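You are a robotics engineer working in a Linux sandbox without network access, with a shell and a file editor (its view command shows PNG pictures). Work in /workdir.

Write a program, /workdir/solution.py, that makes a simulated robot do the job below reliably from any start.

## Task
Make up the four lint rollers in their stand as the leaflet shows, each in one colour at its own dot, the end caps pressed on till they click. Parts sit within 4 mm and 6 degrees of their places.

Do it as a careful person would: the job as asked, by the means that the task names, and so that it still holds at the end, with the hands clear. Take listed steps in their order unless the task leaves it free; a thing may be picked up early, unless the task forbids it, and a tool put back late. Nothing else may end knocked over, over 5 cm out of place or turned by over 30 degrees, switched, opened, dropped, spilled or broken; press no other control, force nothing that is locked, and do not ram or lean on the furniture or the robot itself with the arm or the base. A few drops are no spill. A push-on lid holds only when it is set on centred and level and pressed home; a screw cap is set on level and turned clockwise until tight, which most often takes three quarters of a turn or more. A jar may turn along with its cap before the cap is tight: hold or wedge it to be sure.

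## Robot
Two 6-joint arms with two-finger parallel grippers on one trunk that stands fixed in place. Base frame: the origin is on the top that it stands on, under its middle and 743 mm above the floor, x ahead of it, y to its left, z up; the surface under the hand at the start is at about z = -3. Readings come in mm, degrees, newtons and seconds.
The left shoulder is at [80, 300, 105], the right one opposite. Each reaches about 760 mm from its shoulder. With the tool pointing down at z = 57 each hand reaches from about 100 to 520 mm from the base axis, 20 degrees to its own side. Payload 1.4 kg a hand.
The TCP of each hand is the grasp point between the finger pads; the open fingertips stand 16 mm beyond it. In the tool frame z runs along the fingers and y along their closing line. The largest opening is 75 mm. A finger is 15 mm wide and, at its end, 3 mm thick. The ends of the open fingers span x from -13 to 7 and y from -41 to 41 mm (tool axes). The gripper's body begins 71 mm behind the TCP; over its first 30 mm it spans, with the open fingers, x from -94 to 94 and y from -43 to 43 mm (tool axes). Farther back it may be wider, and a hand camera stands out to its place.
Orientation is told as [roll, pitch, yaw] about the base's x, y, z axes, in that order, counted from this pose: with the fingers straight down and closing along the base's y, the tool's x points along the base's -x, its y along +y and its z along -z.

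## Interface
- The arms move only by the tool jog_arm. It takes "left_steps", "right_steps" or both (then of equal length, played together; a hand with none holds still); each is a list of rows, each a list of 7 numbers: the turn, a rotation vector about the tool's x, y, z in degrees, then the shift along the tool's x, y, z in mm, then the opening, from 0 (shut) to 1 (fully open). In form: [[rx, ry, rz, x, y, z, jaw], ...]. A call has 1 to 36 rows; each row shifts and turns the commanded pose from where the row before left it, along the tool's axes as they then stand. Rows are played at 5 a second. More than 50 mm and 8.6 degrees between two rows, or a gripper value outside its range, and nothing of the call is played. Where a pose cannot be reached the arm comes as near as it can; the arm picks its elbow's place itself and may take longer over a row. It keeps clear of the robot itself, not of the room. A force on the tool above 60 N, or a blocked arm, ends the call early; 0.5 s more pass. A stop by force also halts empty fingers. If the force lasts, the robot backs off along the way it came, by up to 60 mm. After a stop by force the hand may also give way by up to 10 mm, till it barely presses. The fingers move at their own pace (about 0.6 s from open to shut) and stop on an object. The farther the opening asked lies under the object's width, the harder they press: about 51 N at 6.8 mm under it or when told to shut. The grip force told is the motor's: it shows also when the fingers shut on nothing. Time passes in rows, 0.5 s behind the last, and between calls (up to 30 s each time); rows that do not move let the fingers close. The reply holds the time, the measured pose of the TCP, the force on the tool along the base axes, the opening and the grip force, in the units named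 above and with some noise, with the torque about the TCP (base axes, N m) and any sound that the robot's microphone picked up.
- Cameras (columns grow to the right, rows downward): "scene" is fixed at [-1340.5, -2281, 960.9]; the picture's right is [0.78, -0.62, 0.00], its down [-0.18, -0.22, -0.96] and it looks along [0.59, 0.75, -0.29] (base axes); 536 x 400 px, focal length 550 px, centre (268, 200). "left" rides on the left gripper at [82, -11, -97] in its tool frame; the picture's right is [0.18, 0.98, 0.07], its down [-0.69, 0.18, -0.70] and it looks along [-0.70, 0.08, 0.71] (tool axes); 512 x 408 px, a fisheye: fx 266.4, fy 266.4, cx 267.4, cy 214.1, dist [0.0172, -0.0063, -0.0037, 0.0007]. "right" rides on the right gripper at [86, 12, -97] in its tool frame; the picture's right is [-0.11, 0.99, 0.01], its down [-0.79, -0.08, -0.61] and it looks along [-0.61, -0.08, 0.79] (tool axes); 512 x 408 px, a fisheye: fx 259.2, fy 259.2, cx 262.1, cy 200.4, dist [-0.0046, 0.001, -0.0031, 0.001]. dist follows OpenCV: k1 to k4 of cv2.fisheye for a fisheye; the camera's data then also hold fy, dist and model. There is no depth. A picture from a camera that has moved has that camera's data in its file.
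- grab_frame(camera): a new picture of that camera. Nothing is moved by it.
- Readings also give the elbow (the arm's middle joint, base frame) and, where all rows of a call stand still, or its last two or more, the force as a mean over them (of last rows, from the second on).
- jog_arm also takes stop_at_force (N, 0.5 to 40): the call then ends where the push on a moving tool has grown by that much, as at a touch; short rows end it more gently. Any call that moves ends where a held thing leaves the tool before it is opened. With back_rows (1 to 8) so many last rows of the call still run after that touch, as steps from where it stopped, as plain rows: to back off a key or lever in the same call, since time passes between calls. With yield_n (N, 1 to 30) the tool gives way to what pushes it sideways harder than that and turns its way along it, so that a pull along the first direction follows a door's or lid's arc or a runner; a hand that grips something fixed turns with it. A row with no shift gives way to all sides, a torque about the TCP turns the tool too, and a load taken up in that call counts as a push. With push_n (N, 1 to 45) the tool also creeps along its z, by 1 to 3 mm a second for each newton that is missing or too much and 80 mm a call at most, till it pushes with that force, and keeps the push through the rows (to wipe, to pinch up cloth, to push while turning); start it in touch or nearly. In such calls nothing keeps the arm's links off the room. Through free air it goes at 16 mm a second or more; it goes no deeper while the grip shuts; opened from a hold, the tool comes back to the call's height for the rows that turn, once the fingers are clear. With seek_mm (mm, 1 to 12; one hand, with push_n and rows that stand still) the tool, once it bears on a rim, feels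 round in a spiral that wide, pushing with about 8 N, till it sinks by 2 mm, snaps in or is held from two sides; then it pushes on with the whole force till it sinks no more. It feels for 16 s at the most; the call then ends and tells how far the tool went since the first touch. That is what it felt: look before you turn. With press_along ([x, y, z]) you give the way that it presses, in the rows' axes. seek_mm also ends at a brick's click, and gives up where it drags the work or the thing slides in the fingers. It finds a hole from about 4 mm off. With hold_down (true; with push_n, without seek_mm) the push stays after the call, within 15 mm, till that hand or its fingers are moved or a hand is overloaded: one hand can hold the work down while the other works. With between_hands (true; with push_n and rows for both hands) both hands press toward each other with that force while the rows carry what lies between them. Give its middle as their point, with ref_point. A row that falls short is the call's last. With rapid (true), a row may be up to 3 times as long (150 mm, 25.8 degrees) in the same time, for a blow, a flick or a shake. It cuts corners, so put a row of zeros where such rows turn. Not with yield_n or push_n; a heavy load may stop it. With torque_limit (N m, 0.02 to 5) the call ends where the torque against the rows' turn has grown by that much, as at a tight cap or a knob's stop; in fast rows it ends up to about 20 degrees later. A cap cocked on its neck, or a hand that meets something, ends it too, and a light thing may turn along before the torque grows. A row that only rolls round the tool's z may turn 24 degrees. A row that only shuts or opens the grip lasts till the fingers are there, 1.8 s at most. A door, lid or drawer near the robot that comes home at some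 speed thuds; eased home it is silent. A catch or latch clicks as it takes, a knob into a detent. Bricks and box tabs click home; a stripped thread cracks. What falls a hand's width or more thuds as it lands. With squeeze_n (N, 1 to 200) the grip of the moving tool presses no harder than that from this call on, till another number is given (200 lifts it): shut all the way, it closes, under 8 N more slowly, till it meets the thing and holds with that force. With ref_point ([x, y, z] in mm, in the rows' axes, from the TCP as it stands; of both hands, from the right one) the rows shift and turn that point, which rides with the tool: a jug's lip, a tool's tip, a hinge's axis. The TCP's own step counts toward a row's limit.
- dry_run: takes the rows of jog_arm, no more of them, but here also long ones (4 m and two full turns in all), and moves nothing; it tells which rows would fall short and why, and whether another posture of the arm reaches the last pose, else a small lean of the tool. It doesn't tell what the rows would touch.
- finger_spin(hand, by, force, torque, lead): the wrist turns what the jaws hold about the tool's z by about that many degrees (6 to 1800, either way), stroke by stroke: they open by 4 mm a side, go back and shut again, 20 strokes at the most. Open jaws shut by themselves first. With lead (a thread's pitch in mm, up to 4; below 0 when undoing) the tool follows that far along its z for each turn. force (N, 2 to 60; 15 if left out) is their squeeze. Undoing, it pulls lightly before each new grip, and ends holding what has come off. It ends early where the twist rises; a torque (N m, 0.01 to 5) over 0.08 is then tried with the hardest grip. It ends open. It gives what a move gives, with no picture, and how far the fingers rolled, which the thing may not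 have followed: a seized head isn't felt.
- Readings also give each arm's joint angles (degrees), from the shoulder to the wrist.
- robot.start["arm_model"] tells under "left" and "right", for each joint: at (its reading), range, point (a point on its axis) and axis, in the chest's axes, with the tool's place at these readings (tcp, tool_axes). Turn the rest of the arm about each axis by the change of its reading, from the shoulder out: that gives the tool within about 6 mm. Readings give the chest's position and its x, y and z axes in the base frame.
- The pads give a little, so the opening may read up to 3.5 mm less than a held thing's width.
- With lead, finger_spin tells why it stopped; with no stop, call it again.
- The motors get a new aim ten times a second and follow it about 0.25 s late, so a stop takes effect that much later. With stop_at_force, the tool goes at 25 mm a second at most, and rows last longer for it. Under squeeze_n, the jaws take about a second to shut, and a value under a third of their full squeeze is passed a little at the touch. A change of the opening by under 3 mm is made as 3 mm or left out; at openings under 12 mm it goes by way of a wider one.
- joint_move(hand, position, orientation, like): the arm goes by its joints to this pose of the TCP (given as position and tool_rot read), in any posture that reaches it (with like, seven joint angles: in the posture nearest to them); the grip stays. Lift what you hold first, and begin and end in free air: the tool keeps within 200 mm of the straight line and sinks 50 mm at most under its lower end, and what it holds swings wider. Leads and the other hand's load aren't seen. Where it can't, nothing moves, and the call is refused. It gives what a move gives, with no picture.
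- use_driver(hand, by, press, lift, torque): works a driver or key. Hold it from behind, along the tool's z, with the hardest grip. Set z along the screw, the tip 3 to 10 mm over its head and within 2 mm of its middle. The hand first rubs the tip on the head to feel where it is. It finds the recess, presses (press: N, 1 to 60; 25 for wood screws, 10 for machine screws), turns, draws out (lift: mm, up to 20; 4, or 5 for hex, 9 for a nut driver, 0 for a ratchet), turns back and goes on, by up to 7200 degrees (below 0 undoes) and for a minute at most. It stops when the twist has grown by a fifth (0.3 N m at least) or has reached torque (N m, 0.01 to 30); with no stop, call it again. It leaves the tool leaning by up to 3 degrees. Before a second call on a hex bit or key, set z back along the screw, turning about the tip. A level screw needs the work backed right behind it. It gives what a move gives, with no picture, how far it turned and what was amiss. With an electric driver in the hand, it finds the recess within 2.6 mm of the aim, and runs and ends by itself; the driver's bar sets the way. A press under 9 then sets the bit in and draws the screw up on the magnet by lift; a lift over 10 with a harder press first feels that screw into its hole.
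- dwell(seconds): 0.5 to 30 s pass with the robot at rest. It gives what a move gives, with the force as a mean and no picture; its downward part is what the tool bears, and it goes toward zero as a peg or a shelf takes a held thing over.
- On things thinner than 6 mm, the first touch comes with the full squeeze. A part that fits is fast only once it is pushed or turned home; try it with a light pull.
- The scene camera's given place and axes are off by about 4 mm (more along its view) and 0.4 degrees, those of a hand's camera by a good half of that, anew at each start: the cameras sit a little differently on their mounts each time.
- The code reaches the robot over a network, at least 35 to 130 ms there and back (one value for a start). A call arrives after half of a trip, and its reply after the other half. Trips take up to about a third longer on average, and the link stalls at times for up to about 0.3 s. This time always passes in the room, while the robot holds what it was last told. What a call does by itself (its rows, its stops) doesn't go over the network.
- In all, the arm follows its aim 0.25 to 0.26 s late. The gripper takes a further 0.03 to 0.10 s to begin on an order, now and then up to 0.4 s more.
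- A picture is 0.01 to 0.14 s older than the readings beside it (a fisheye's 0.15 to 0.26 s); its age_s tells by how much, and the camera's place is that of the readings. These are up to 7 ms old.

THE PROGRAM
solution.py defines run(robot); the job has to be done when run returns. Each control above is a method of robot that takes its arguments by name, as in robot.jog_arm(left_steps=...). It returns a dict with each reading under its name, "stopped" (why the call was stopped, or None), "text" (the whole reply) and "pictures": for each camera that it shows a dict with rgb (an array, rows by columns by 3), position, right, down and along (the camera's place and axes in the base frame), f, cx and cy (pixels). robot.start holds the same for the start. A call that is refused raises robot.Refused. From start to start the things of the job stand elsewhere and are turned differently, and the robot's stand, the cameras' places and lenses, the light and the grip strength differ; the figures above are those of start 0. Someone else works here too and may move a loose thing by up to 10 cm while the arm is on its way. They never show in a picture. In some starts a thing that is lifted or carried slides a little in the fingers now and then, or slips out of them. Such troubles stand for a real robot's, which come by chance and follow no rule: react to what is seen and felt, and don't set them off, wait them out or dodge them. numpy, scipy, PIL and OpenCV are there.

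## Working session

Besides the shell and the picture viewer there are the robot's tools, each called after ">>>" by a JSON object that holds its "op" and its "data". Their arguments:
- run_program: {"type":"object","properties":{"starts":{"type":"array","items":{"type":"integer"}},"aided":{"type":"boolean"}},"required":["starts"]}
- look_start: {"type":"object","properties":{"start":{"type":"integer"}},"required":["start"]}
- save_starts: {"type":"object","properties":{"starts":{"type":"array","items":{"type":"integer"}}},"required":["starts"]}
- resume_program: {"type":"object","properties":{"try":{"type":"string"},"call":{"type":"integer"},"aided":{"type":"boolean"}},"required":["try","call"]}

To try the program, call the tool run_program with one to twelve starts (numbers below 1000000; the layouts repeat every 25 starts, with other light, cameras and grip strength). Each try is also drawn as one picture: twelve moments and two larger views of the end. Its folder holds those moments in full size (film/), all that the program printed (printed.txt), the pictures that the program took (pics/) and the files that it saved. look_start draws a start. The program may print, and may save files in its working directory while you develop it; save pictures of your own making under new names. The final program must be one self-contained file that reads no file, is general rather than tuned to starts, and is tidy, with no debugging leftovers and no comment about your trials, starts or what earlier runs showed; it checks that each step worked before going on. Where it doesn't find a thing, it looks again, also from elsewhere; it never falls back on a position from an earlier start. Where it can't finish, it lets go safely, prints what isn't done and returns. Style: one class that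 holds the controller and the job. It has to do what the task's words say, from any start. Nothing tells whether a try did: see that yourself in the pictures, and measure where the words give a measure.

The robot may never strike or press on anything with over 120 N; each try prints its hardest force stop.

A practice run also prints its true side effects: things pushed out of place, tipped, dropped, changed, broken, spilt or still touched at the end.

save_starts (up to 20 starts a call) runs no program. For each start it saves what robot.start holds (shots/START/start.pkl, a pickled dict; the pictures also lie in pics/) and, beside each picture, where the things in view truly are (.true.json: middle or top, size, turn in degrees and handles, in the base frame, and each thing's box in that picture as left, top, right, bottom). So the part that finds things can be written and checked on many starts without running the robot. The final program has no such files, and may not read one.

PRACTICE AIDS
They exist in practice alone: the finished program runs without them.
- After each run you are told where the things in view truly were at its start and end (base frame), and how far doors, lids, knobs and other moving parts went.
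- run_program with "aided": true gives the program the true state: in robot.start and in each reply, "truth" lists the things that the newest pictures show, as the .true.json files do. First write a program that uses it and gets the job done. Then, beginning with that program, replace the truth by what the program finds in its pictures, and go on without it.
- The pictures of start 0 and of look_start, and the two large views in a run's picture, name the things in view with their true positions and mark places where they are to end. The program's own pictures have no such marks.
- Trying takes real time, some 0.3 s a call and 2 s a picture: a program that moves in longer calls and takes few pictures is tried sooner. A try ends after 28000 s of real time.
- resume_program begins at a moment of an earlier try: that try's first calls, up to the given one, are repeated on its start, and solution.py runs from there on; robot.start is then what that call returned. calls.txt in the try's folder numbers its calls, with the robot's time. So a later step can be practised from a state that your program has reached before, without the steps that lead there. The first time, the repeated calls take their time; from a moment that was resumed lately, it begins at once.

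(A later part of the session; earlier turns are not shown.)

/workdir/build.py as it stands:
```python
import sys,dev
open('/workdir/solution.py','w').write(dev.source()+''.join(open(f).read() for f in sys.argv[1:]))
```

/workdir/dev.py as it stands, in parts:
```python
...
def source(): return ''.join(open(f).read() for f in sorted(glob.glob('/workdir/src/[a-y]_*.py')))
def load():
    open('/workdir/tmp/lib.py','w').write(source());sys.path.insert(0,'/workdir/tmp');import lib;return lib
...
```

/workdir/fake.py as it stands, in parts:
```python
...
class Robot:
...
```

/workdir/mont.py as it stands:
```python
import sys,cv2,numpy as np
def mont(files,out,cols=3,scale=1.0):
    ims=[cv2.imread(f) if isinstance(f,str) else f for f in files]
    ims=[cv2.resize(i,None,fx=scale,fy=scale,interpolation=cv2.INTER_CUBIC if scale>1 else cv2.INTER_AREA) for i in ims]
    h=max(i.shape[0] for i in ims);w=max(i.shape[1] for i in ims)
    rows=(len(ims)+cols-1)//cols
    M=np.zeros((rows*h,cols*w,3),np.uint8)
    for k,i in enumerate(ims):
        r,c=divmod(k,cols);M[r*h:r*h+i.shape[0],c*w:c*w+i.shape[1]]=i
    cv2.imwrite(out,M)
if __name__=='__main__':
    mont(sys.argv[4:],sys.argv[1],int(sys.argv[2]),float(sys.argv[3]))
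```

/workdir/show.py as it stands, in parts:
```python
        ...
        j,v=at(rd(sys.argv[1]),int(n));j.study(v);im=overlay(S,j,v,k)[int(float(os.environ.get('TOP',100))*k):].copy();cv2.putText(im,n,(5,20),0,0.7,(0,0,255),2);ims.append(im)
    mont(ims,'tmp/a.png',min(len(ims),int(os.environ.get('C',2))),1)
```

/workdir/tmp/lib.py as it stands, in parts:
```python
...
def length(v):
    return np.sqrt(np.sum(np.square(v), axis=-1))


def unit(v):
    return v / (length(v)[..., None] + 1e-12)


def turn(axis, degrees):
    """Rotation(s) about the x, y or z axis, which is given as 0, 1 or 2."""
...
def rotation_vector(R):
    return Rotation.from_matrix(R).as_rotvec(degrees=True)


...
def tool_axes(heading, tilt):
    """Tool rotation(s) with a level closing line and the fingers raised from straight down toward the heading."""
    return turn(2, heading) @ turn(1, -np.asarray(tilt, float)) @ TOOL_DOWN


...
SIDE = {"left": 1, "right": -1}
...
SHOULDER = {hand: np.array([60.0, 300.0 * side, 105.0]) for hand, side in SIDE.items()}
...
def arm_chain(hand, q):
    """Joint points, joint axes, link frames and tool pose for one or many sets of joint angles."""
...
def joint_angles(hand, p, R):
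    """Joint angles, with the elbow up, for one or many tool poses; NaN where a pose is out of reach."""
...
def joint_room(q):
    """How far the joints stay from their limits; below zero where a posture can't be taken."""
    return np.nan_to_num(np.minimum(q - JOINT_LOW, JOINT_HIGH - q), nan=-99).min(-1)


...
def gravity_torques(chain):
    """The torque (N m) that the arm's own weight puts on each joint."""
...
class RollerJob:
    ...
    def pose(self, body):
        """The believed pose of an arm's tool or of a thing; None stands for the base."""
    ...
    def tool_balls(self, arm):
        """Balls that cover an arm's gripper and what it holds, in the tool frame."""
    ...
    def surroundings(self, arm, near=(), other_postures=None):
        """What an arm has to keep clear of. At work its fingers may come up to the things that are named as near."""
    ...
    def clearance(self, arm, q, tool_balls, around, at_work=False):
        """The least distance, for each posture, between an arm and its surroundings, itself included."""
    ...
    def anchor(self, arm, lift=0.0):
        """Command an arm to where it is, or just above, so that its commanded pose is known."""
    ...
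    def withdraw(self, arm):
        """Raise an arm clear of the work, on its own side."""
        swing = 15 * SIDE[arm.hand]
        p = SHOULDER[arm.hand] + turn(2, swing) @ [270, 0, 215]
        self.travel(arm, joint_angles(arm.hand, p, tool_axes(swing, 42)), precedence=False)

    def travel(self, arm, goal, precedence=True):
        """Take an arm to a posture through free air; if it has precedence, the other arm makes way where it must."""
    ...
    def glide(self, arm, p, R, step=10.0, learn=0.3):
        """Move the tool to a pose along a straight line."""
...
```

View /workdir/runs/014_start1/film.png

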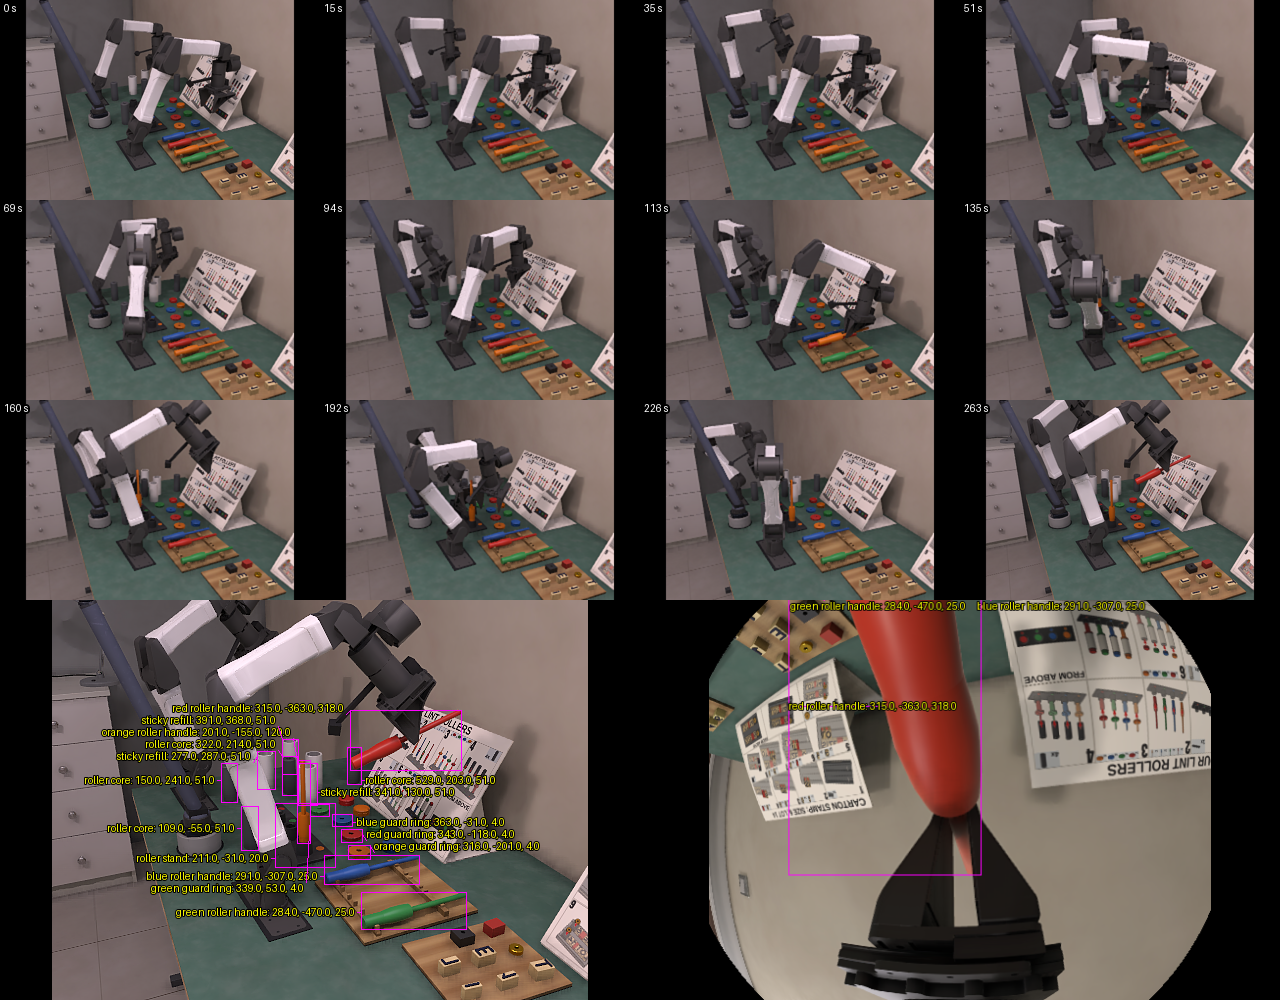

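```bash
cd /workdir && ls runs/014_start1 | grep -v '^v0' | head -30; sed -n '83,86p' runs/014_start1/calls.txt | cut -c1-400; ls runs; cat w_fr.py | head -60
```

```text
c0078.pkl
c0121.pkl
c0161.pkl
c0209.pkl
calls.txt
film
film.png
log.pkl
log.txt
pics
printed.txt
solution.py
83 100.5 s jog_arm
84 101.7 s jog_arm
85 102.7 s jog_arm
86 103.9 s jog_arm
002_start1
003_start6
004_start1
004_start18
004_start2
005_start1
005_start2
006_start1
007_start1
008_start1
009_start0
009_start4
010_start0
011_start0
012_start0
014_start1

import pickle,time
np.set_printoptions(precision=2,suppress=True,linewidth=250)
def run(robot):
    f=open('log.txt','w');j=RollerJob(robot);a=j.arms['right'];j.anchor(a,25)
    j.travel(a,joint_angles('right',np.array([400,-100,270.]),tool_axes(20,50)))
    out={};q0=a.q.copy();d=np.array([1,-1,1,-1,1,1.]);band=np.array([.3,.4,.85,.8,.5,.5])
    prof={'jump':[1],'eased':list(eased(2.0)),'slow':list(np.linspace(0,1,9)[1:]),'tail':[.4,.7,.85,.93,.97,1]}
    for name,sh in prof.items():
        L=[]
        for k in range(16):
            g=q0+d*0.06*k;back=g-d*(band+0.8)
            j.play(a,[back,back]+[g+d*(band-0.8*(1-s)) for s in sh]+[g+d*band])
            L.append([g,a.q,np.r_[j.read_pose('right')[0]-arm_chain('right',g).p,0,0,0]])
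        L=np.array(L);out[name]=L;e=(L[:,1]-L[:,0])*d
        print(name,'mean',e.mean(0),'sd',e.std(0),'tcp sd',L[:,2,:3].std(0),file=f)
        if name in('jump','tail'): print((100*e.T[:5]).round().astype(int),file=f)
    L=[]
    for k in range(8):
        j.play(a,[back,back]+[g+d*band]*2);L.append(np.r_[a.q,j.read_pose('right')[0]])
    print('repeat sd',np.std(L,0),file=f)
    for n in (10,24):
        L=[]
        for k in range(10):
            g=q0+d*0.1*k
            j.play(a,[g+d*(band*1.5+0.5)*(1-0.8*i/n)*(-1)**i for i in range(n)]+[g]);L.append(np.r_[a.q-g,j.read_pose('right')[0]-arm_chain('right',g).p])
        print('dither',n,np.mean(L,0),np.std(L,0),file=f)
    pickle.dump(out,open('log.pkl','wb'))
```

```bash
cd /workdir && export OMP_NUM_THREADS=1 && cat runs/01[012]_start0/log.txt | head -60 | cut -c1-200; cat > w_lag.py <<'EOF'

import pickle,time
class J(RollerJob):
    def play(s,arm,commands,**k):
        q0,c0=arm.q.copy(),arm.command.copy();super().play(arm,commands,**k);L.append((arm.hand,q0,c0,np.array(commands),arm.q.copy(),s.reading[arm.hand+'_contact_force'],s.reading[arm.hand+'_moment']))
    def drive(s,arm,path,learn=0): super().drive(arm,path,0)
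L=[]
def run(robot):
    j=J(robot);rng=np.random.default_rng(1)
    j.boxes=[(np.array([500, 0, 0]), np.eye(3), np.array([370, 900, 105])),(np.array([500, 0, -50]), turn(1, 31), np.array([80, 900, 420]))]
    for a in j.arms.values(): j.anchor(a,25)
    for a in j.arms.values(): j.withdraw(a)
    for a in j.arms.values():
        n=0
        while n<8:
            sw=-SIDE[a.hand]*rng.uniform(0,45);p=SHOULDER[a.hand]*[1,1,0]+turn(2,sw)@[rng.uniform(200,480),0,rng.uniform(170,260)];R=tool_axes(sw+rng.uniform(-40,40),rng.uniform(10,75))
            q=joint_angles(a.hand,p,R)
            if joint_room(q)<8 or j.clearance(a,q[None],j.tool_balls(a),j.surroundings(a))[0]<50: continue
            n+=1;j.travel(a,q)
            for k in range(14):
                here=j.pose(a)[0]
                g=p+unit(rng.normal(size=3))*rng.uniform(5,28) if k%2==0 else here+unit(rng.normal(size=3))*rng.uniform(1,5)
                j.glide(a,g,R)
                if k%5==0: j.play(a,[a.command]*3)
        j.withdraw(a)
    pickle.dump(L,open('plays.pkl','wb'))
EOF
python build.py w_lag.py
```

```text
ramp cmd0 [ 0.47  0.72 -1.55  1.13  0.78  1.03]
[[   5    5    5   23   20   26   26   26   26   26   56   51   49   71   74   74   71   77   82   84   85   85   85   89   88   88  101  105  134  134]
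 [  32   32   32   30   29   58   58   58   58   58   67   96  101  103  108  108  107  108  106  107  109  109  109  112  109  109  162  164  169  169]
 [ -33  -33  -33  -42  -42  -62  -62  -62  -62  -62  -86 -119 -131 -154 -162 -162 -159 -159 -158 -159 -160 -160 -160 -160 -158 -158 -192 -194 -198 -198]
 [   3    3    3   15   15    8    8    8    8    8   39   84  100  115  130  130  127  128  127  130  129  129  129  129  127  127  150  153  157  157]
 [   9    9    9   13   11   15   15   15   15   15   43   36   32   48   58   58   55   60   54   63   64   64   64   77   69   69  108  119  140  140]
 [  16   16   16   28   26   30   30   30   30   30   60   80   81  100  105  105  103  107  110  118  119  119  119  122  115  115  140  150  170  170]]
wait cmd0 [ 0.28  0.19 -0.72  0.72  0.54  0.49]
[[0 0 0 0]
 [0 0 0 0]
 [0 0 0 0]
 [0 0 0 0]
 [0 0 0 0]
 [0 0 0 0]]
band [0.28 0.19 0.72 0.72 0.54 0.49]
pulse cmd0 [0. 0. 0. 0. 0. 0.]
[[  -9  -29  -24  -30  -32  -34  -34  -38  -32  -32  -27   -7  -27  -32  -25   14   31   67   59   44   40   40   46   49   43   60   59   75   75   57   60   66   46   53   68   77]
 [  -2   -9   -7   -7   -6   -7   -7  -10    6    6    7   12   26   34   27   46   47   52   50   54   54   54   88   92   90   89   90  108  108  104  103  123  122  122  123  125]
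 [   1    8    6    7    6    6    6   10  -12  -12  -14  -21  -25  -36  -26  -60  -56  -64  -63  -61  -62  -62  -88  -91  -89  -87  -90  -95  -95  -90  -89 -129 -123 -123 -126 -127]
 [   1   -1    0   -2    0   -1   -1    7   26   26   27   32   28   41   31   64   60   67   65   70   69   69   87   89   88   90   92  105  105  102  102  136  131  133  134  133]
 [   0   -6   -3   -7   -1   -3   -3  -16   -4   -4   -8    7   -7  -13    1   30   33   45   38   35   32   32   51   61   54   69   66   85   85   79   78   93   90   95   91   91]
 [   0   -6   -3   -7   -1   -3   -3  -10   -3   -3   -7    8  -10  -11   -2   22   33   45   39   32   29   29   40   49   51   57   63   74   74   68   77   78   84   89   85   85]]
pulse back cmd0 [0. 0. 0. 0. 0. 0.]
[[  14   11   10   16   14   10   10  -10  -15  -39  -60  -87  -97 -116 -113 -110 -108 -110 -131 -131 -127 -114 -114 -113 -113 -123 -142 -134 -137 -138 -144 -137 -147 -135 -135 -145]
 [  -3   -5   -3   -2   -4   -3   -3    2    3    8    4   -1    6    5    4    4    3    4  -11  -26  -28  -37  -40  -39  -39  -69  -73  -74  -72  -72  -86  -84  -92  -86  -95 -105]
 [   7   11   10    9   10   10   10    5    5   -1    4    8   -3    6   12   19   18   19   41   53   62   81   83   77   77  101  106  107  108  109  116  112  128  127  137  147]
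 [   9    7    6    7    7    6    6    1    2    8    5    2   14    5    1   -5   -4   -5   -7  -16  -21  -38  -40  -34  -34  -53  -59  -59  -61  -63  -70  -64  -75  -68  -81  -93]
 [  10    8    7   12   10    7    7   -7   -3  -26  -31  -46  -50  -59  -57  -50  -56  -50  -75  -75  -70  -58  -65  -64  -64  -77  -96  -97  -92  -98 -109  -94 -108 -100 -105 -112]
 [   6    4    3    8    6    3    3  -11   -7  -16  -30  -36  -53  -53  -52  -63  -69  -63  -83  -78  -82  -75  -83  -82  -82  -94  -95  -96  -92 -106 -113 -108 -121 -117 -127 -130]]
ramp0 cmd0 [ 0.57 -0.11  0.11 -0.1   0.09 -0.04] end [ 1.3  -0.05  0.05 -0.02 -0.1  -0.  ]
[  0   4  19  47  47  51  51  49  50  52  61  61  70  93  94  94  97 104 119 120 133 135 135 135 135 130]
[ 0  2 11 31 31 33 33 32 34 35 42 42 49 64 64 64 66 69 83 85 92 93 93 93 93 92]
ramp1 cmd0 [-0.04  0.42  0.08 -0.05 -0.12  0.02] end [-0.02  1.16 -0.02 -0.   -0.   -0.02]
[ -1   1  12  13  13  12  13  13  13  13  54  73  83  84  84  84  84  82  82 106 106 120 115 117 115 116]
[ 3  3 11 12 12 12 12 12 13 13 43 51 63 62 62 62 63 61 61 74 74 83 81 82 81 81]
ramp2 cmd0 [ 0.16 -0.03  1.39  0.04  0.08  0.08] end [ 0.3  -0.02  1.62 -0.02  0.22  0.11]
[ -2   0   1   1   1  52  52  52  65  87  88  88 117 117 117 118 132 132 132 132 140 150 150 162 163 162]
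[  0   0   2   2   2  38  39  39  46  61  61  61  76  76  76  77  95  95  95  95  97 100 100 111 111 111]
ramp3 cmd0 [ 0.07 -0.03  0.07  1.06  0.1   0.13] end [ 0.02 -0.   -0.02  1.15  0.01  0.03]
[  9   9   9  10   8  74  69  69  69  72  72  72  72  72  72  72  72 115 115 115 115 115 115 115 115 115]
[ 6  6  6  6  6 29 32 32 32 32 32 32 32 32 32 32 32 47 47 47 48 48 48 48 48 47]
ramp4 cmd0 [-0.1   0.02 -0.09  0.09  0.21 -0.08] end [ 0.07  0.07 -0.12  0.07  0.81 -0.08]
[-2 -2 -2 -2 -1 -1 -1  5  5  1  1 17 76 75 73 87 86 84 85 80 82 82 82 82 84 81]
[ 1  1  1  1  1  1  1  6  6 10 10  8 14 14 16 16 17 18 17 21 19 19 19 19 18 20]
jump mean [-0.09 -0.51  0.03 -0.18 -0.2  -0.19] sd [0.16 0.11 0.31 0.26 0.16 0.11] tcp sd [0.46 0.69 1.24]
[[-23 -33 -18 -31  14  24   0   4 -20  -6 -12 -15 -21 -18  13   4]
 [-30 -35 -38 -46 -59 -56 -60 -57 -64 -51 -38 -46 -56 -63 -70 -49]
 [ 24  14  10  -5  11  37   4 -11   7  17  62  14  -9 -36 -85   0]
 [  6   8  -4 -15 -20   5 -17 -54 -22 -12  23  -2 -20 -57 -81 -22]
 [-23 -43 -18 -34   5  10 -15   0 -28 -18 -20 -25 -45 -39  -7 -14]]
eased mean [ 0.07 -0.45  0.17 -0.06 -0.1  -0.13] sd [0.14 0.11 0.3  0.22 0.16 0.1 ] tcp sd [0.52 0.83 1.53]
slow mean [-0.29 -1.12 -0.56 -0.22 -0.4  -0.23] sd [0.37 0.36 0.44 0.2  0.37 0.15] tcp sd [2.04 0.65 1.08]
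tail mean [-1.07 -1.75 -0.91 -0.11 -1.18 -0.57] sd [0.09 0.12 0.27 0.22 0.11 0.12] tcp sd [0.33 0.45 0.91]
[[ -99 -108 -103 -107 -100  -94 -104 -110  -97 -100 -124 -104 -118 -108 -127 -107]
 [-184 -185 -186 -184 -190 -190 -169 -170 -188 -160 -170 -173 -174 -165 -169 -144]
 [-149  -99  -98 -120  -90 -127  -92  -97 -117  -57  -83  -53  -82  -75  -81  -42]
 [ -51  -27   -2  -42  -12  -46   -8   -9  -31   17   -3   -2   -3   10    3   27]
 [-107 -119 -112 -115 -121 -122 -121 -114  -99 -112 -136 -101 -123 -131 -142 -116]]
repeat sd [0.08 0.03 0.28 0.16 0.12 0.08 0.36 0.45 1.44]
dither 10 [-0.96  1.03 -0.21 -0.49 -0.93 -0.31  6.35 -0.84 -4.2 ] [0.09 0.19 0.14 0.09 0.16 0.16 0.26 0.4  1.99]
```

>>> {"op": "run_program", "data": {"starts": [1,2], "aided": true}}

```text
start 1: the simulator could not run this start; take another

start 2: the simulator could not run this start; take another
```

```bash
cd /workdir && export OMP_NUM_THREADS=1; ls runs | tail -3; df -h /workdir | tail -1; free -m | head -2; cd tmp && timeout 200 python - <<'EOF'
import sys;sys.path.insert(0,'/workdir')
import fake,pickle,time
import solution
rb=fake.Robot(pickle.load(open('/workdir/shots/1/start.pkl','rb')));t=time.time()
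solution.run(rb);print(rb.calls,rb.rows,time.time()-t)
EOF
```

```text
014_start1
015_start1
015_start2
/dev/vda        252G  1.8G   80G   3% /
               total        used        free      shared  buff/cache   available
Mem:            3984         354        3654          13         195        3629
```

```bash
cd /workdir && export OMP_NUM_THREADS=1 && ls runs/015_start1; tail -2 runs/015_start1/calls.txt; cat > build.py <<'EOF'
import sys,dev
GUARD='''

import faulthandler as _fh
_run=run
def run(robot):
    f=open('watchdog.txt','w')
    class G:
        start=robot.start;Refused=robot.Refused
        def __getattr__(s,name):
            def call(**k):
                _fh.cancel_dump_traceback_later();r=getattr(robot,name)(**k);_fh.dump_traceback_later(240,exit=True,file=f);return r
            return call
    _fh.dump_traceback_later(240,exit=True,file=f)
    try: _run(G())
    finally: _fh.cancel_dump_traceback_later()
'''
open('/workdir/solution.py','w').write(dev.source()+''.join(open(f).read() for f in sys.argv[1:])+(GUARD if sys.argv[1].startswith('w_') else ''))
EOF
cd tmp; timeout 30 python - <<'EOF'
import sys;sys.path.insert(0,'/workdir')
import fake,pickle,time,faulthandler
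import solution
faulthandler.dump_traceback_later(12,exit=True)
rb=fake.Robot(pickle.load(open('/workdir/shots/1/start.pkl','rb')));t=time.time()
solution.run(rb)
EOF
cd ..; sed -i 's/while n<8:/for _ in range(3000):\n            if n==8: break/; s/\[0\]<50/[0]<25/' w_lag.py; python build.py w_lag.py; cat > smoke.py <<'EOF'
import sys,os;sys.path.insert(0,'/workdir');os.chdir('/workdir/tmp')
import fake,pickle,time
import solution
rb=fake.Robot(pickle.load(open('/workdir/shots/1/start.pkl','rb')));t=time.time()
solution.run(rb);print(rb.calls,rb.rows,time.time()-t)
EOF
timeout 100 python smoke.py
```

```text
pics
printed.txt
solution.py
294 1204 0.7513740062713623tail: cannot open 'runs/015_start1/calls.txt' for reading: No such file or directory
Timeout (0:00:12)!
Thread 0x00007f30dc2ee780 (most recent call first):
  File "/workdir/solution.py", line 131 in arm_chain
  File "/workdir/solution.py", line 194 in arm_balls
  File "/workdir/solution.py", line 1038 in surroundings
  File "/workdir/solution.py", line 1663 in run
  File "<stdin>", line 6 in <module>
```

>>> {"op": "run_program", "data": {"starts": [1,2], "aided": true}}

```text
start 1: the program ran to its end; ended at 419 s after 294 calls; force stops 0; side effects: none; picture: runs/016_start1/film.png
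truly, at the start (base frame, mm): roller stand middle [211.0, -31.0, 20.0], turned 89.0 degrees; orange roller handle middle [286.0, -417.0, 25.0], turned -92.0 degrees; orange guard ring middle [316.0, -201.0, 4.0], turned -111.0 degrees; roller core middle [529.0, 203.0, 51.0], turned 5.0 degrees; sticky refill middle [341.0, 130.0, 51.0], turned 90.0 degrees; blue roller handle middle [291.0, -307.0, 25.0], turned -92.0 degrees; blue guard ring middle [363.0, -31.0, 4.0], turned -93.0 degrees; roller core middle [150.0, 241.0, 51.0], turned -60.0 degrees; sticky refill middle [277.0, 287.0, 51.0], turned 62.0 degrees; green roller handle middle [283.0, -470.0, 25.0], turned -92.0 degrees; green guard ring middle [339.0, 53.0, 4.0], turned -103.0 degrees; roller core middle [322.0, 214.0, 51.0], turned -91.0 degrees; sticky refill middle [391.0, 368.0, 51.0], turned -40.0 degrees; red roller handle middle [288.0, -362.0, 25.0], turned -92.0 degrees; red guard ring middle [343.0, -118.0, 4.0], turned -30.0 degrees; roller core middle [109.0, -55.0, 51.0], turned 135.0 degrees
truly, at the end (base frame, mm): roller stand middle [211.0, -31.0, 20.0], turned 89.0 degrees; orange roller handle middle [286.0, -417.0, 25.0], turned -92.0 degrees; orange guard ring middle [316.0, -201.0, 4.0], turned -111.0 degrees; roller core middle [529.0, 203.0, 51.0], turned 5.0 degrees; sticky refill middle [341.0, 130.0, 51.0], turned 90.0 degrees; blue roller handle middle [291.0, -307.0, 25.0], turned -92.0 degrees; blue guard ring middle [363.0, -31.0, 4.0], turned -93.0 degrees; roller core middle [150.0, 241.0, 51.0], turned -60.0 degrees; sticky refill middle [277.0, 287.0, 51.0], turned 62.0 degrees; green roller handle middle [283.0, -470.0, 25.0], turned -92.0 degrees;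 green guard ring middle [339.0, 53.0, 4.0], turned -103.0 degrees; roller core middle [322.0, 214.0, 51.0], turned -91.0 degrees; sticky refill middle [391.0, 368.0, 51.0], turned -40.0 degrees; red roller handle middle [288.0, -362.0, 25.0], turned -92.0 degrees; red guard ring middle [343.0, -118.0, 4.0], turned -30.0 degrees; roller core middle [109.0, -55.0, 51.0], turned 135.0 degrees

start 2: the program ran to its end; ended at 404 s after 294 calls; force stops 0; side effects: none; picture: runs/016_start2/film.png
truly, at the start (base frame, mm): roller stand middle [275.0, -114.0, 20.0], turned -90.0 degrees; orange roller handle middle [353.0, -448.0, 25.0], turned -88.0 degrees; orange guard ring middle [374.0, -225.0, 4.0], turned -131.0 degrees; roller core middle [343.0, 268.0, 51.0], turned 156.0 degrees; sticky refill middle [391.0, 21.0, 51.0], turned -76.0 degrees; blue roller handle middle [349.0, -340.0, 25.0], turned -87.0 degrees; blue guard ring middle [376.0, -59.0, 4.0], turned -91.0 degrees; roller core middle [229.0, 131.0, 51.0], turned 161.0 degrees; sticky refill middle [204.0, 229.0, 51.0], turned 93.0 degrees; green roller handle middle [356.0, -503.0, 25.0], turned -87.0 degrees; green guard ring middle [390.0, 126.0, 4.0], turned -176.0 degrees; roller core middle [407.0, 190.0, 51.0], turned -82.0 degrees; sticky refill middle [490.0, 188.0, 51.0], turned 61.0 degrees; red roller handle middle [351.0, -393.0, 25.0], turned -88.0 degrees; red guard ring middle [392.0, -145.0, 4.0], turned -97.0 degrees; roller core middle [270.0, 200.0, 51.0], turned 175.0 degrees
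truly, at the end (base frame, mm): roller stand middle [275.0, -114.0, 20.0], turned -90.0 degrees; orange roller handle middle [353.0, -448.0, 25.0], turned -88.0 degrees; orange guard ring middle [374.0, -225.0, 4.0], turned -131.0 degrees; roller core middle [343.0, 268.0, 51.0], turned 156.0 degrees; sticky refill middle [391.0, 21.0, 51.0], turned -76.0 degrees; blue roller handle middle [349.0, -340.0, 25.0], turned -87.0 degrees; blue guard ring middle [376.0, -59.0, 4.0], turned -91.0 degrees; roller core middle [229.0, 131.0, 51.0], turned 161.0 degrees; sticky refill middle [204.0, 229.0, 51.0], turned 93.0 degrees; green roller handle middle [356.0, -503.0, 25.0], turned -87.0 degrees; green guard ring middle [390.0, 126.0, 4.0], turned -176.0 degrees; roller core middle [407.0, 190.0, 51.0], turned -82.0 degrees; sticky refill middle [490.0, 188.0, 51.0], turned 61.0 degrees; red roller handle middle [351.0, -393.0, 25.0], turned -88.0 degrees; red guard ring middle [392.0, -145.0, 4.0], turned -97.0 degrees; roller core middle [270.0, 200.0, 51.0], turned 175.0 degrees
```

```bash
cd /workdir && export OMP_NUM_THREADS=1 && python -c "import matplotlib" ; cat > t3.py <<'EOF'
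from dev import *
from mont import mont
S=load()
def plot(x,y,c,xl,yl,title,W=300,H=230):
    im=np.full((H,W,3),255,np.uint8);f=lambda a,b:(int((a-xl[0])/(xl[1]-xl[0])*W),int(H-(b-yl[0])/(yl[1]-yl[0])*H))
    for g in range(-9,10):
        cv2.line(im,f(g,-99),f(g,99),(200,200,200) if g else (0,0,0));cv2.line(im,f(-99,g),f(99,g),(200,200,200) if g else (0,0,0))
    for a,b,k in zip(x,y,c): cv2.circle(im,f(np.clip(a,xl[0]+.05,xl[1]-.05),b),2,k,-1)
    cv2.putText(im,title,(3,14),0,.5,(0,0,0));return im
if __name__=='__main__':
  ims=[]
  for r in ('016_start1','016_start2'):
    L=pickle.load(open(f'runs/{r}/plays.pkl','rb'))
    for h in S.SIDE:
        D=[l for l in L if l[0]==h];dq=np.array([l[4]-l[1] for l in D]);e=np.array([l[3][-1]-l[4] for l in D]);T=np.array([S.gravity_torques(S.arm_chain(h,l[4])) for l in D])
        for j in range(5):
            t=(T[:,j]-T[:,j].min())/(np.ptp(T[:,j])+1e-9)
            ims.append(plot(dq[:,j],e[:,j],[(int(255*(1-x)),0,int(255*x)) for x in t],(-5,5),(-2.6,2.6),f'{r[-1]}{h[0]} j{j+1} T {T[:,j].min():.1f}..{T[:,j].max():.1f}'))
  mont(ims,'tmp/a.png',5,1)
EOF
python t3.py
```

```text
Traceback (most recent call last):
  File "<string>", line 1, in <module>
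    import matplotlib
ModuleNotFoundError: No module named 'matplotlib'
```

View /workdir/tmp/a.png

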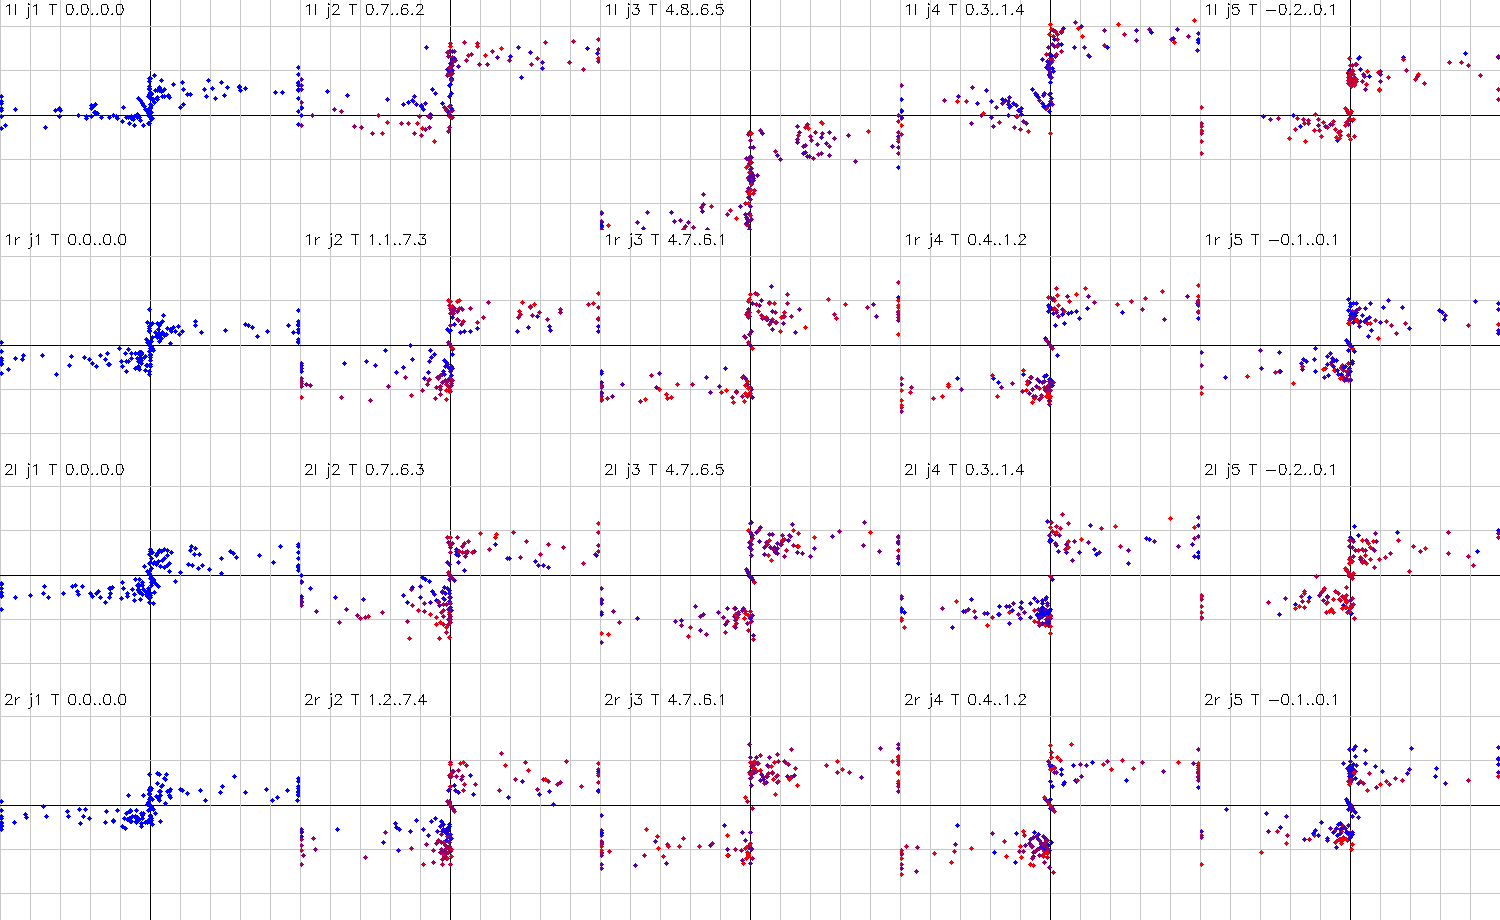

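```bash
cd /workdir && export OMP_NUM_THREADS=1 && head -4 runs/016_start1/calls.txt runs/016_start2/calls.txt; cat > t4.py <<'EOF'
from t3 import *
for r in ('016_start1','016_start2'):
    L=pickle.load(open(f'runs/{r}/plays.pkl','rb'))
    for h in S.SIDE:
        if (r,h)==('016_start1','left'): continue
        D=[l for l in L if l[0]==h];dq=np.array([l[4]-l[1] for l in D]);e=np.array([l[3][-1]-l[4] for l in D]);T=np.array([S.gravity_torques(S.arm_chain(h,l[4])) for l in D]);q=np.array([l[4] for l in D])
        last=np.array([(np.vstack([l[2],l[3]])[-2]-np.vstack([l[2],l[3]])[-3]) for l in D])
        for j in range(6):
            m=np.abs(dq[:,j])>0.25;s=np.sign(dq[m,j]);t=T[m,j]
            A=np.column_stack([s,s*np.abs(t),np.ones(m.sum()),np.clip(last[m,j],-1.5,1.5)]);x=np.linalg.solve(A.T@A+np.eye(4)*.01,A.T@e[m,j]);res=e[m,j]-A@x
            best=[]
            for kind in (0,1):
                ks=np.arange(2,900,0.5);ph=np.radians(q[m,j])[None]*ks[:,None];w=res*(s if kind else 1)
                a=np.abs(np.exp(1j*ph)@w)/m.sum()*2;i=a.argmax();best.append('k=%.0f a=%.2f'%(ks[i],a[i]))
            print(r[-1],h[0],j+1,m.sum(),x,'sd %.2f'%res.std(),best)
EOF
python t4.py
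```

```text
==> runs/016_start1/calls.txt <==
1 0.8 s joint_move
2 1.7 s joint_move
3 4.2 s jog_arm
4 6.6 s jog_arm

==> runs/016_start2/calls.txt <==
1 0.8 s joint_move
2 1.6 s joint_move
3 4.0 s jog_arm
4 6.4 s jog_arm
1 r 1 100 [0.32 0.   0.   0.02] sd 0.15 ['k=758 a=0.07', 'k=224 a=0.08']
1 r 2 85 [ 0.16  0.13 -0.1  -0.06] sd 0.16 ['k=748 a=0.08', 'k=827 a=0.09']
1 r 3 101 [ 0.1   0.13 -0.15  0.02] sd 0.21 ['k=43 a=0.09', 'k=766 a=0.09']
1 r 4 82 [ 0.56  0.39 -0.02  0.08] sd 0.18 ['k=552 a=0.09', 'k=342 a=0.09']
1 r 5 80 [0.44 0.71 0.04 0.07] sd 0.21 ['k=4 a=0.15', 'k=196 a=0.09']
1 r 6 88 [0.38 0.15 0.01 0.13] sd 0.18 ['k=376 a=0.09', 'k=228 a=0.09']
2 l 1 95 [ 0.37  0.   -0.01 -0.01] sd 0.18 ['k=832 a=0.10', 'k=811 a=0.10']
2 l 2 87 [ 0.13  0.14 -0.09  0.  ] sd 0.19 ['k=264 a=0.12', 'k=298 a=0.10']
2 l 3 101 [-0.1   0.16 -0.14  0.04] sd 0.22 ['k=194 a=0.10', 'k=109 a=0.11']
2 l 4 97 [ 0.54  0.29 -0.05  0.06] sd 0.20 ['k=788 a=0.12', 'k=16 a=0.09']
2 l 5 83 [ 0.5   1.12 -0.01  0.01] sd 0.20 ['k=592 a=0.11', 'k=862 a=0.10']
2 l 6 94 [ 0.43  0.06 -0.03  0.08] sd 0.18 ['k=174 a=0.10', 'k=389 a=0.10']
2 r 1 98 [0.26 0.   0.02 0.07] sd 0.17 ['k=52 a=0.07', 'k=258 a=0.06']
2 r 2 82 [ 0.23  0.11 -0.17 -0.02] sd 0.20 ['k=686 a=0.09', 'k=32 a=0.11']
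2 r 3 106 [ 0.69  0.04 -0.07 -0.07] sd 0.24 ['k=258 a=0.12', 'k=424 a=0.11']
2 r 4 89 [ 0.57  0.43 -0.09 -0.04] sd 0.21 ['k=458 a=0.10', 'k=850 a=0.12']
2 r 5 70 [0.47 1.47 0.03 0.18] sd 0.25 ['k=4 a=0.19', 'k=805 a=0.12']
2 r 6 88 [0.49 0.1  0.03 0.03] sd 0.15 ['k=316 a=0.06', 'k=205 a=0.08']
```

```bash
cd /workdir && export OMP_NUM_THREADS=1 && cat > t5.py <<'EOF'
from t3 import *
L=pickle.load(open('runs/014_start1/log.pkl','rb'))['log'];D=[];E=[]
for l in L:
    h,r=l['h'],l['r'];R=S.Rotation.from_euler('xyz',r[h+'_tool_rot'],degrees=True).as_matrix()@S.TOOL_DOWN
    q=S.joint_angles(h,np.array(r[h+'_position']),R);ja=np.array(r[h+'_joint angles']);D.append(np.r_[q,ja])
    ax=np.column_stack([l['pic'][k] for k in ('right','down','along')]);E.append(np.r_[R.T@(l['pic']['position']-np.array(r[h+'_position'])),S.rotation_vector(R.T@ax)])
D=np.array(D);print(D[:3]);E=np.array(E);print(E[:11].std(0),E[11:].std(0));print(l['pic']['position'],l['pic']['right'])
for j,k in enumerate([0,1,3,4,5,6]):
    a=np.polyfit(D[:,6+k],D[:,j],1);print(j,a,(D[:,j]-np.polyval(a,D[:,6+k])).std())
for r in ('016_start1','016_start2'):
    L=pickle.load(open(f'runs/{r}/plays.pkl','rb'))
    for h in S.SIDE:
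        D=[l for l in L if l[0]==h];print(r,h,'first',D[0][1],D[0][2]-D[0][1]);print(np.array([l[3][-1]-l[4] for l in D[:3]]))
        if (r,h)==('016_start1','left'):
            print(np.array([(l[3][-1]-l[4])[2] for l in D[:60]]).round(1));continue
        dq=np.array([l[4]-l[1] for l in D]);e=np.array([l[3][-1]-l[4] for l in D]);T=np.array([S.gravity_torques(S.arm_chain(h,l[4])) for l in D]);RES=np.zeros_like(e)
        for j in range(6):
            m=np.abs(dq[:,j])>0.25;s=np.sign(dq[m,j]);t=T[m,j]
            A=np.column_stack([s,s*np.abs(t),np.ones(m.sum())]);x=np.linalg.solve(A.T@A+np.eye(3)*.01,A.T@e[m,j]);RES[m,j]=e[m,j]-A@x
        if h=='right': print(np.corrcoef(RES.T)[np.triu_indices(6,1)]);print(np.corrcoef((RES*np.sign(dq)).T)[np.triu_indices(6,1)])
EOF
python t5.py
```

```text
[[  1.79  17.91 -14.66  85.71   0.06 -13.2   -1.8   17.9    0.    75.4   85.7   90.    13.2 ]
 [ 30.84  12.92  -7.95  84.24   0.15  17.64 -30.9   12.9    0.    82.1   84.2   89.8  -17.7 ]
 [ 36.1   -9.31  15.    83.3    0.14  -3.7  -36.1   -9.2    0.   105.    83.3   89.9    3.8 ]]
[0.17 0.16 0.15 0.03 0.04 0.03] [0.12 0.19 0.1  0.04 0.03 0.03]
[ 311.9 -141.4  253.6] [ 0.06  1.   -0.  ]
0 [-0.01  0.07] 43.58695626633825
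1 [1.   0.02] 0.05658686742388889
2 [  1.   -89.99] 0.07026991827907728
3 [1.   0.16] 0.04288528738687927
4 [-0.04  4.06] 1.7090854351915559
5 [-0.01 -0.22] 13.639387280418962
016_start1 left first [ -0.66  25.58 -22.23  87.04   0.61  -0.86] [ 0.12  1.02 -2.52  1.89  0.01  0.02]
[[ 0.07  0.81 -1.19 -0.08 -0.1   0.49]
 [ 0.31  1.28 -0.61 -0.05 -0.38 -0.35]
 [ 0.57  1.55 -2.33  0.16  0.69  0.51]]
[-1.2 -0.6 -2.3 -2.4 -0.7 -2.4 -1.2 -2.5 -0.6 -0.7 -0.5 -0.7 -2.2 -0.9 -1.  -1.  -0.7 -2.4 -1.  -0.9 -1.8 -1.7 -0.8 -2.2 -1.4 -2.5 -0.5 -0.4 -0.7 -1.  -2.6 -1.2 -0.4 -0.4 -0.4 -2.5 -0.2 -0.6 -0.4
 -0.4 -1.4 -2.5 -0.3 -2.2 -1.2 -1.1 -1.7 -2.  -0.2 -1.5 -1.7 -1.7 -2.3 -0.2 -1.8 -1.8 -2.4 -2.2 -0.5 -0. ]
016_start1 right first [  0.66  25.43 -22.52  87.08  -0.6    0.76] [-0.02  0.92 -0.78  0.56 -0.01 -0.02]
[[ 0.05 -0.42  1.07 -1.42  0.83 -0.14]
 [ 0.07 -0.45  0.84 -1.38  0.32  0.19]
 [ 0.13  0.31  1.02 -1.17 -0.3  -0.52]]
[ 0.09 -0.08  0.09  0.73  0.59 -0.63  0.42  0.1   0.07 -0.71 -0.07 -0.02  0.01  0.06  0.6 ]
[-0.05 -0.02  0.09  0.58  0.55  0.54  0.28 -0.09 -0.09  0.6   0.04 -0.06  0.21  0.09  0.54]
016_start2 left first [ -0.67  25.26 -19.36  84.79   0.61  -0.77] [ 0.05  0.53 -0.85  0.42  0.    0.05]
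[[ 0.65 -0.17  0.26 -0.76 -0.04  0.65]
 [-0.31  1.17  0.38 -0.83 -0.84 -0.64]
 [ 0.57  0.85 -0.94 -0.99  0.77  0.53]]
016_start2 right first [  0.58  25.98 -22.07  86.98  -0.71   0.78] [-0.08  0.64 -0.91  0.57 -0.   -0.08]
[[-0.4  -0.55  0.93 -1.34  0.4  -0.6 ]
 [ 0.22 -0.71  1.08 -1.58  0.74  0.43]
 [ 0.22  0.33  0.98 -1.09  0.64 -0.03]]
[ 0.02  0.07 -0.07  0.69  0.5  -0.69  0.48 -0.03 -0.11 -0.75  0.14  0.18 -0.11 -0.2   0.56]
[-0.03  0.01  0.01  0.67  0.52  0.67  0.36 -0.    0.06  0.62  0.01  0.08  0.07  0.13  0.55]
```

```bash
cd /workdir && export OMP_NUM_THREADS=1 && cat > t6.py <<'EOF'
from t3 import *
st=pickle.load(open('runs/014_start1/log.pkl','rb'))
print([(j['at'],j['range']) for j in st['start']['arm_model']['right']['joints']] if 'joints' in st['start']['arm_model']['right'] else st['start']['arm_model']['right'])
print(np.array([l['r'][l['h']+'_joint angles'] for l in st['log']])[:,4])
for r in ('016_start1','016_start2'):
    L=pickle.load(open(f'runs/{r}/plays.pkl','rb'))
    for h in S.SIDE:
        D=[l for l in L if l[0]==h]
        if (r,h)==('016_start1','left'): continue
        dq=np.array([l[4]-l[1] for l in D]);e=np.array([l[3][-1]-l[4] for l in D]);T=np.array([S.gravity_torques(S.arm_chain(h,l[4])) for l in D]);X=[]
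        for j in range(6):
            m=np.abs(dq[:,j])>0.5;s=np.sign(dq[m,j]);t=T[m,j]
            A=np.column_stack([s,s*np.abs(t),np.ones(m.sum())]);X.append(np.linalg.solve(A.T@A+np.eye(3)*.01,A.T@e[m,j]))
        X=np.array(X);out=[]
        for l,t in zip(D,T):
            q=l[1].copy();band=X[:,0]+X[:,1]*np.abs(t)
            for c in l[3]: q=np.clip(q,c-X[:,2]-band,c-X[:,2]+band)
            a,b,c=S.arm_chain(h,q),S.arm_chain(h,l[4]),S.arm_chain(h,l[1]);Rz=S.turn(2,q[0])
            out.append(np.r_[S.length(a.p-c.p),(b.p-a.p)@Rz,S.rotation_vector(b.R@a.R.T)@Rz,np.abs(l[3][-1]-l[2]).max()])
        out=np.array(out)
        for lo,hi in ((0,6),(6,50),(50,999)):
            m=(out[:,0]>lo)&(out[:,0]<=hi)&(out[:,-1]>0);print(r,h,lo,hi,m.sum(),np.sqrt((out[m,1:-1]**2).mean(0)),np.abs(out[m,1:-1]).max(0))
EOF
python t6.py
```

```text
{'at': [0.6, 25.49, 0.0, 73.68, 81.54, 89.44, 0.72], 'range': [[-148.0, 173.0], [-88.0, 118.0], [0.0, 0.0], [2.0, 175.0], [-88.0, 88.0], [2.0, 178.0], [-118.0, 118.0]], 'point': [[60.0, -300.0, -40.9], [80.0, -299.8, 0.0], [80.0, -299.8, 0.0], [193.6, -298.6, 238.3], [445.0, -296.0, 258.5], [483.6, -295.6, 184.0], [443.7, -295.7, 149.2]], 'axis': [[0.0, 0.0, 1.0], [-0.0104, 0.9999, 0.0], [0.0, 0.0, 0.0], [-0.0104, 0.9999, 0.0], [-0.0104, 0.9999, 0.0], [-0.9999, -0.0104, 0.0124], [-0.0125, 0.0097, -0.9999]], 'slides': [False, False, False, False, False, False, False], 'tcp': [398.0, -294.3, 18.8], 'tool_axes': [[-0.9999, 0.0021, 0.0126], [0.0022, 1.0, 0.0097], [-0.0125, 0.0097, -0.9999]]}
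[85.7 84.2 83.3 83.6 83.8 83.3 85.4 87.2 83.3 76.  85.8 87.2 85.3 84.2 84.7 84.7 84.  85.8 87.4 83.1 75.3 86.2]
016_start1 right 0 6 56 [0.55 0.7  0.76 0.1  0.12 0.2 ] [1.31 1.73 1.9  0.23 0.37 0.48]
016_start1 right 6 50 56 [0.43 0.54 0.7  0.11 0.17 0.16] [1.5  1.82 1.81 0.23 0.36 0.43]
016_start1 right 50 999 10 [0.81 0.57 1.14 0.16 0.17 0.16] [1.74 1.01 2.32 0.37 0.3  0.29]
016_start2 left 0 6 56 [0.62 0.65 0.76 0.12 0.16 0.13] [1.41 2.15 2.16 0.26 0.55 0.41]
016_start2 left 6 50 59 [0.56 0.6  0.57 0.12 0.16 0.14] [1.33 2.27 1.33 0.26 0.43 0.4 ]
016_start2 left 50 999 7 [1.29 0.73 0.58 0.17 0.2  0.28] [2.67 1.19 1.28 0.25 0.43 0.45]
016_start2 right 0 6 53 [0.6  0.63 0.87 0.11 0.15 0.1 ] [1.62 1.93 2.13 0.33 0.43 0.24]
016_start2 right 6 50 59 [0.59 0.56 0.74 0.13 0.16 0.12] [1.29 1.37 2.12 0.29 0.34 0.29]
016_start2 right 50 999 10 [0.88 0.57 1.12 0.11 0.16 0.27] [1.57 1.3  1.97 0.2  0.24 0.59]
```

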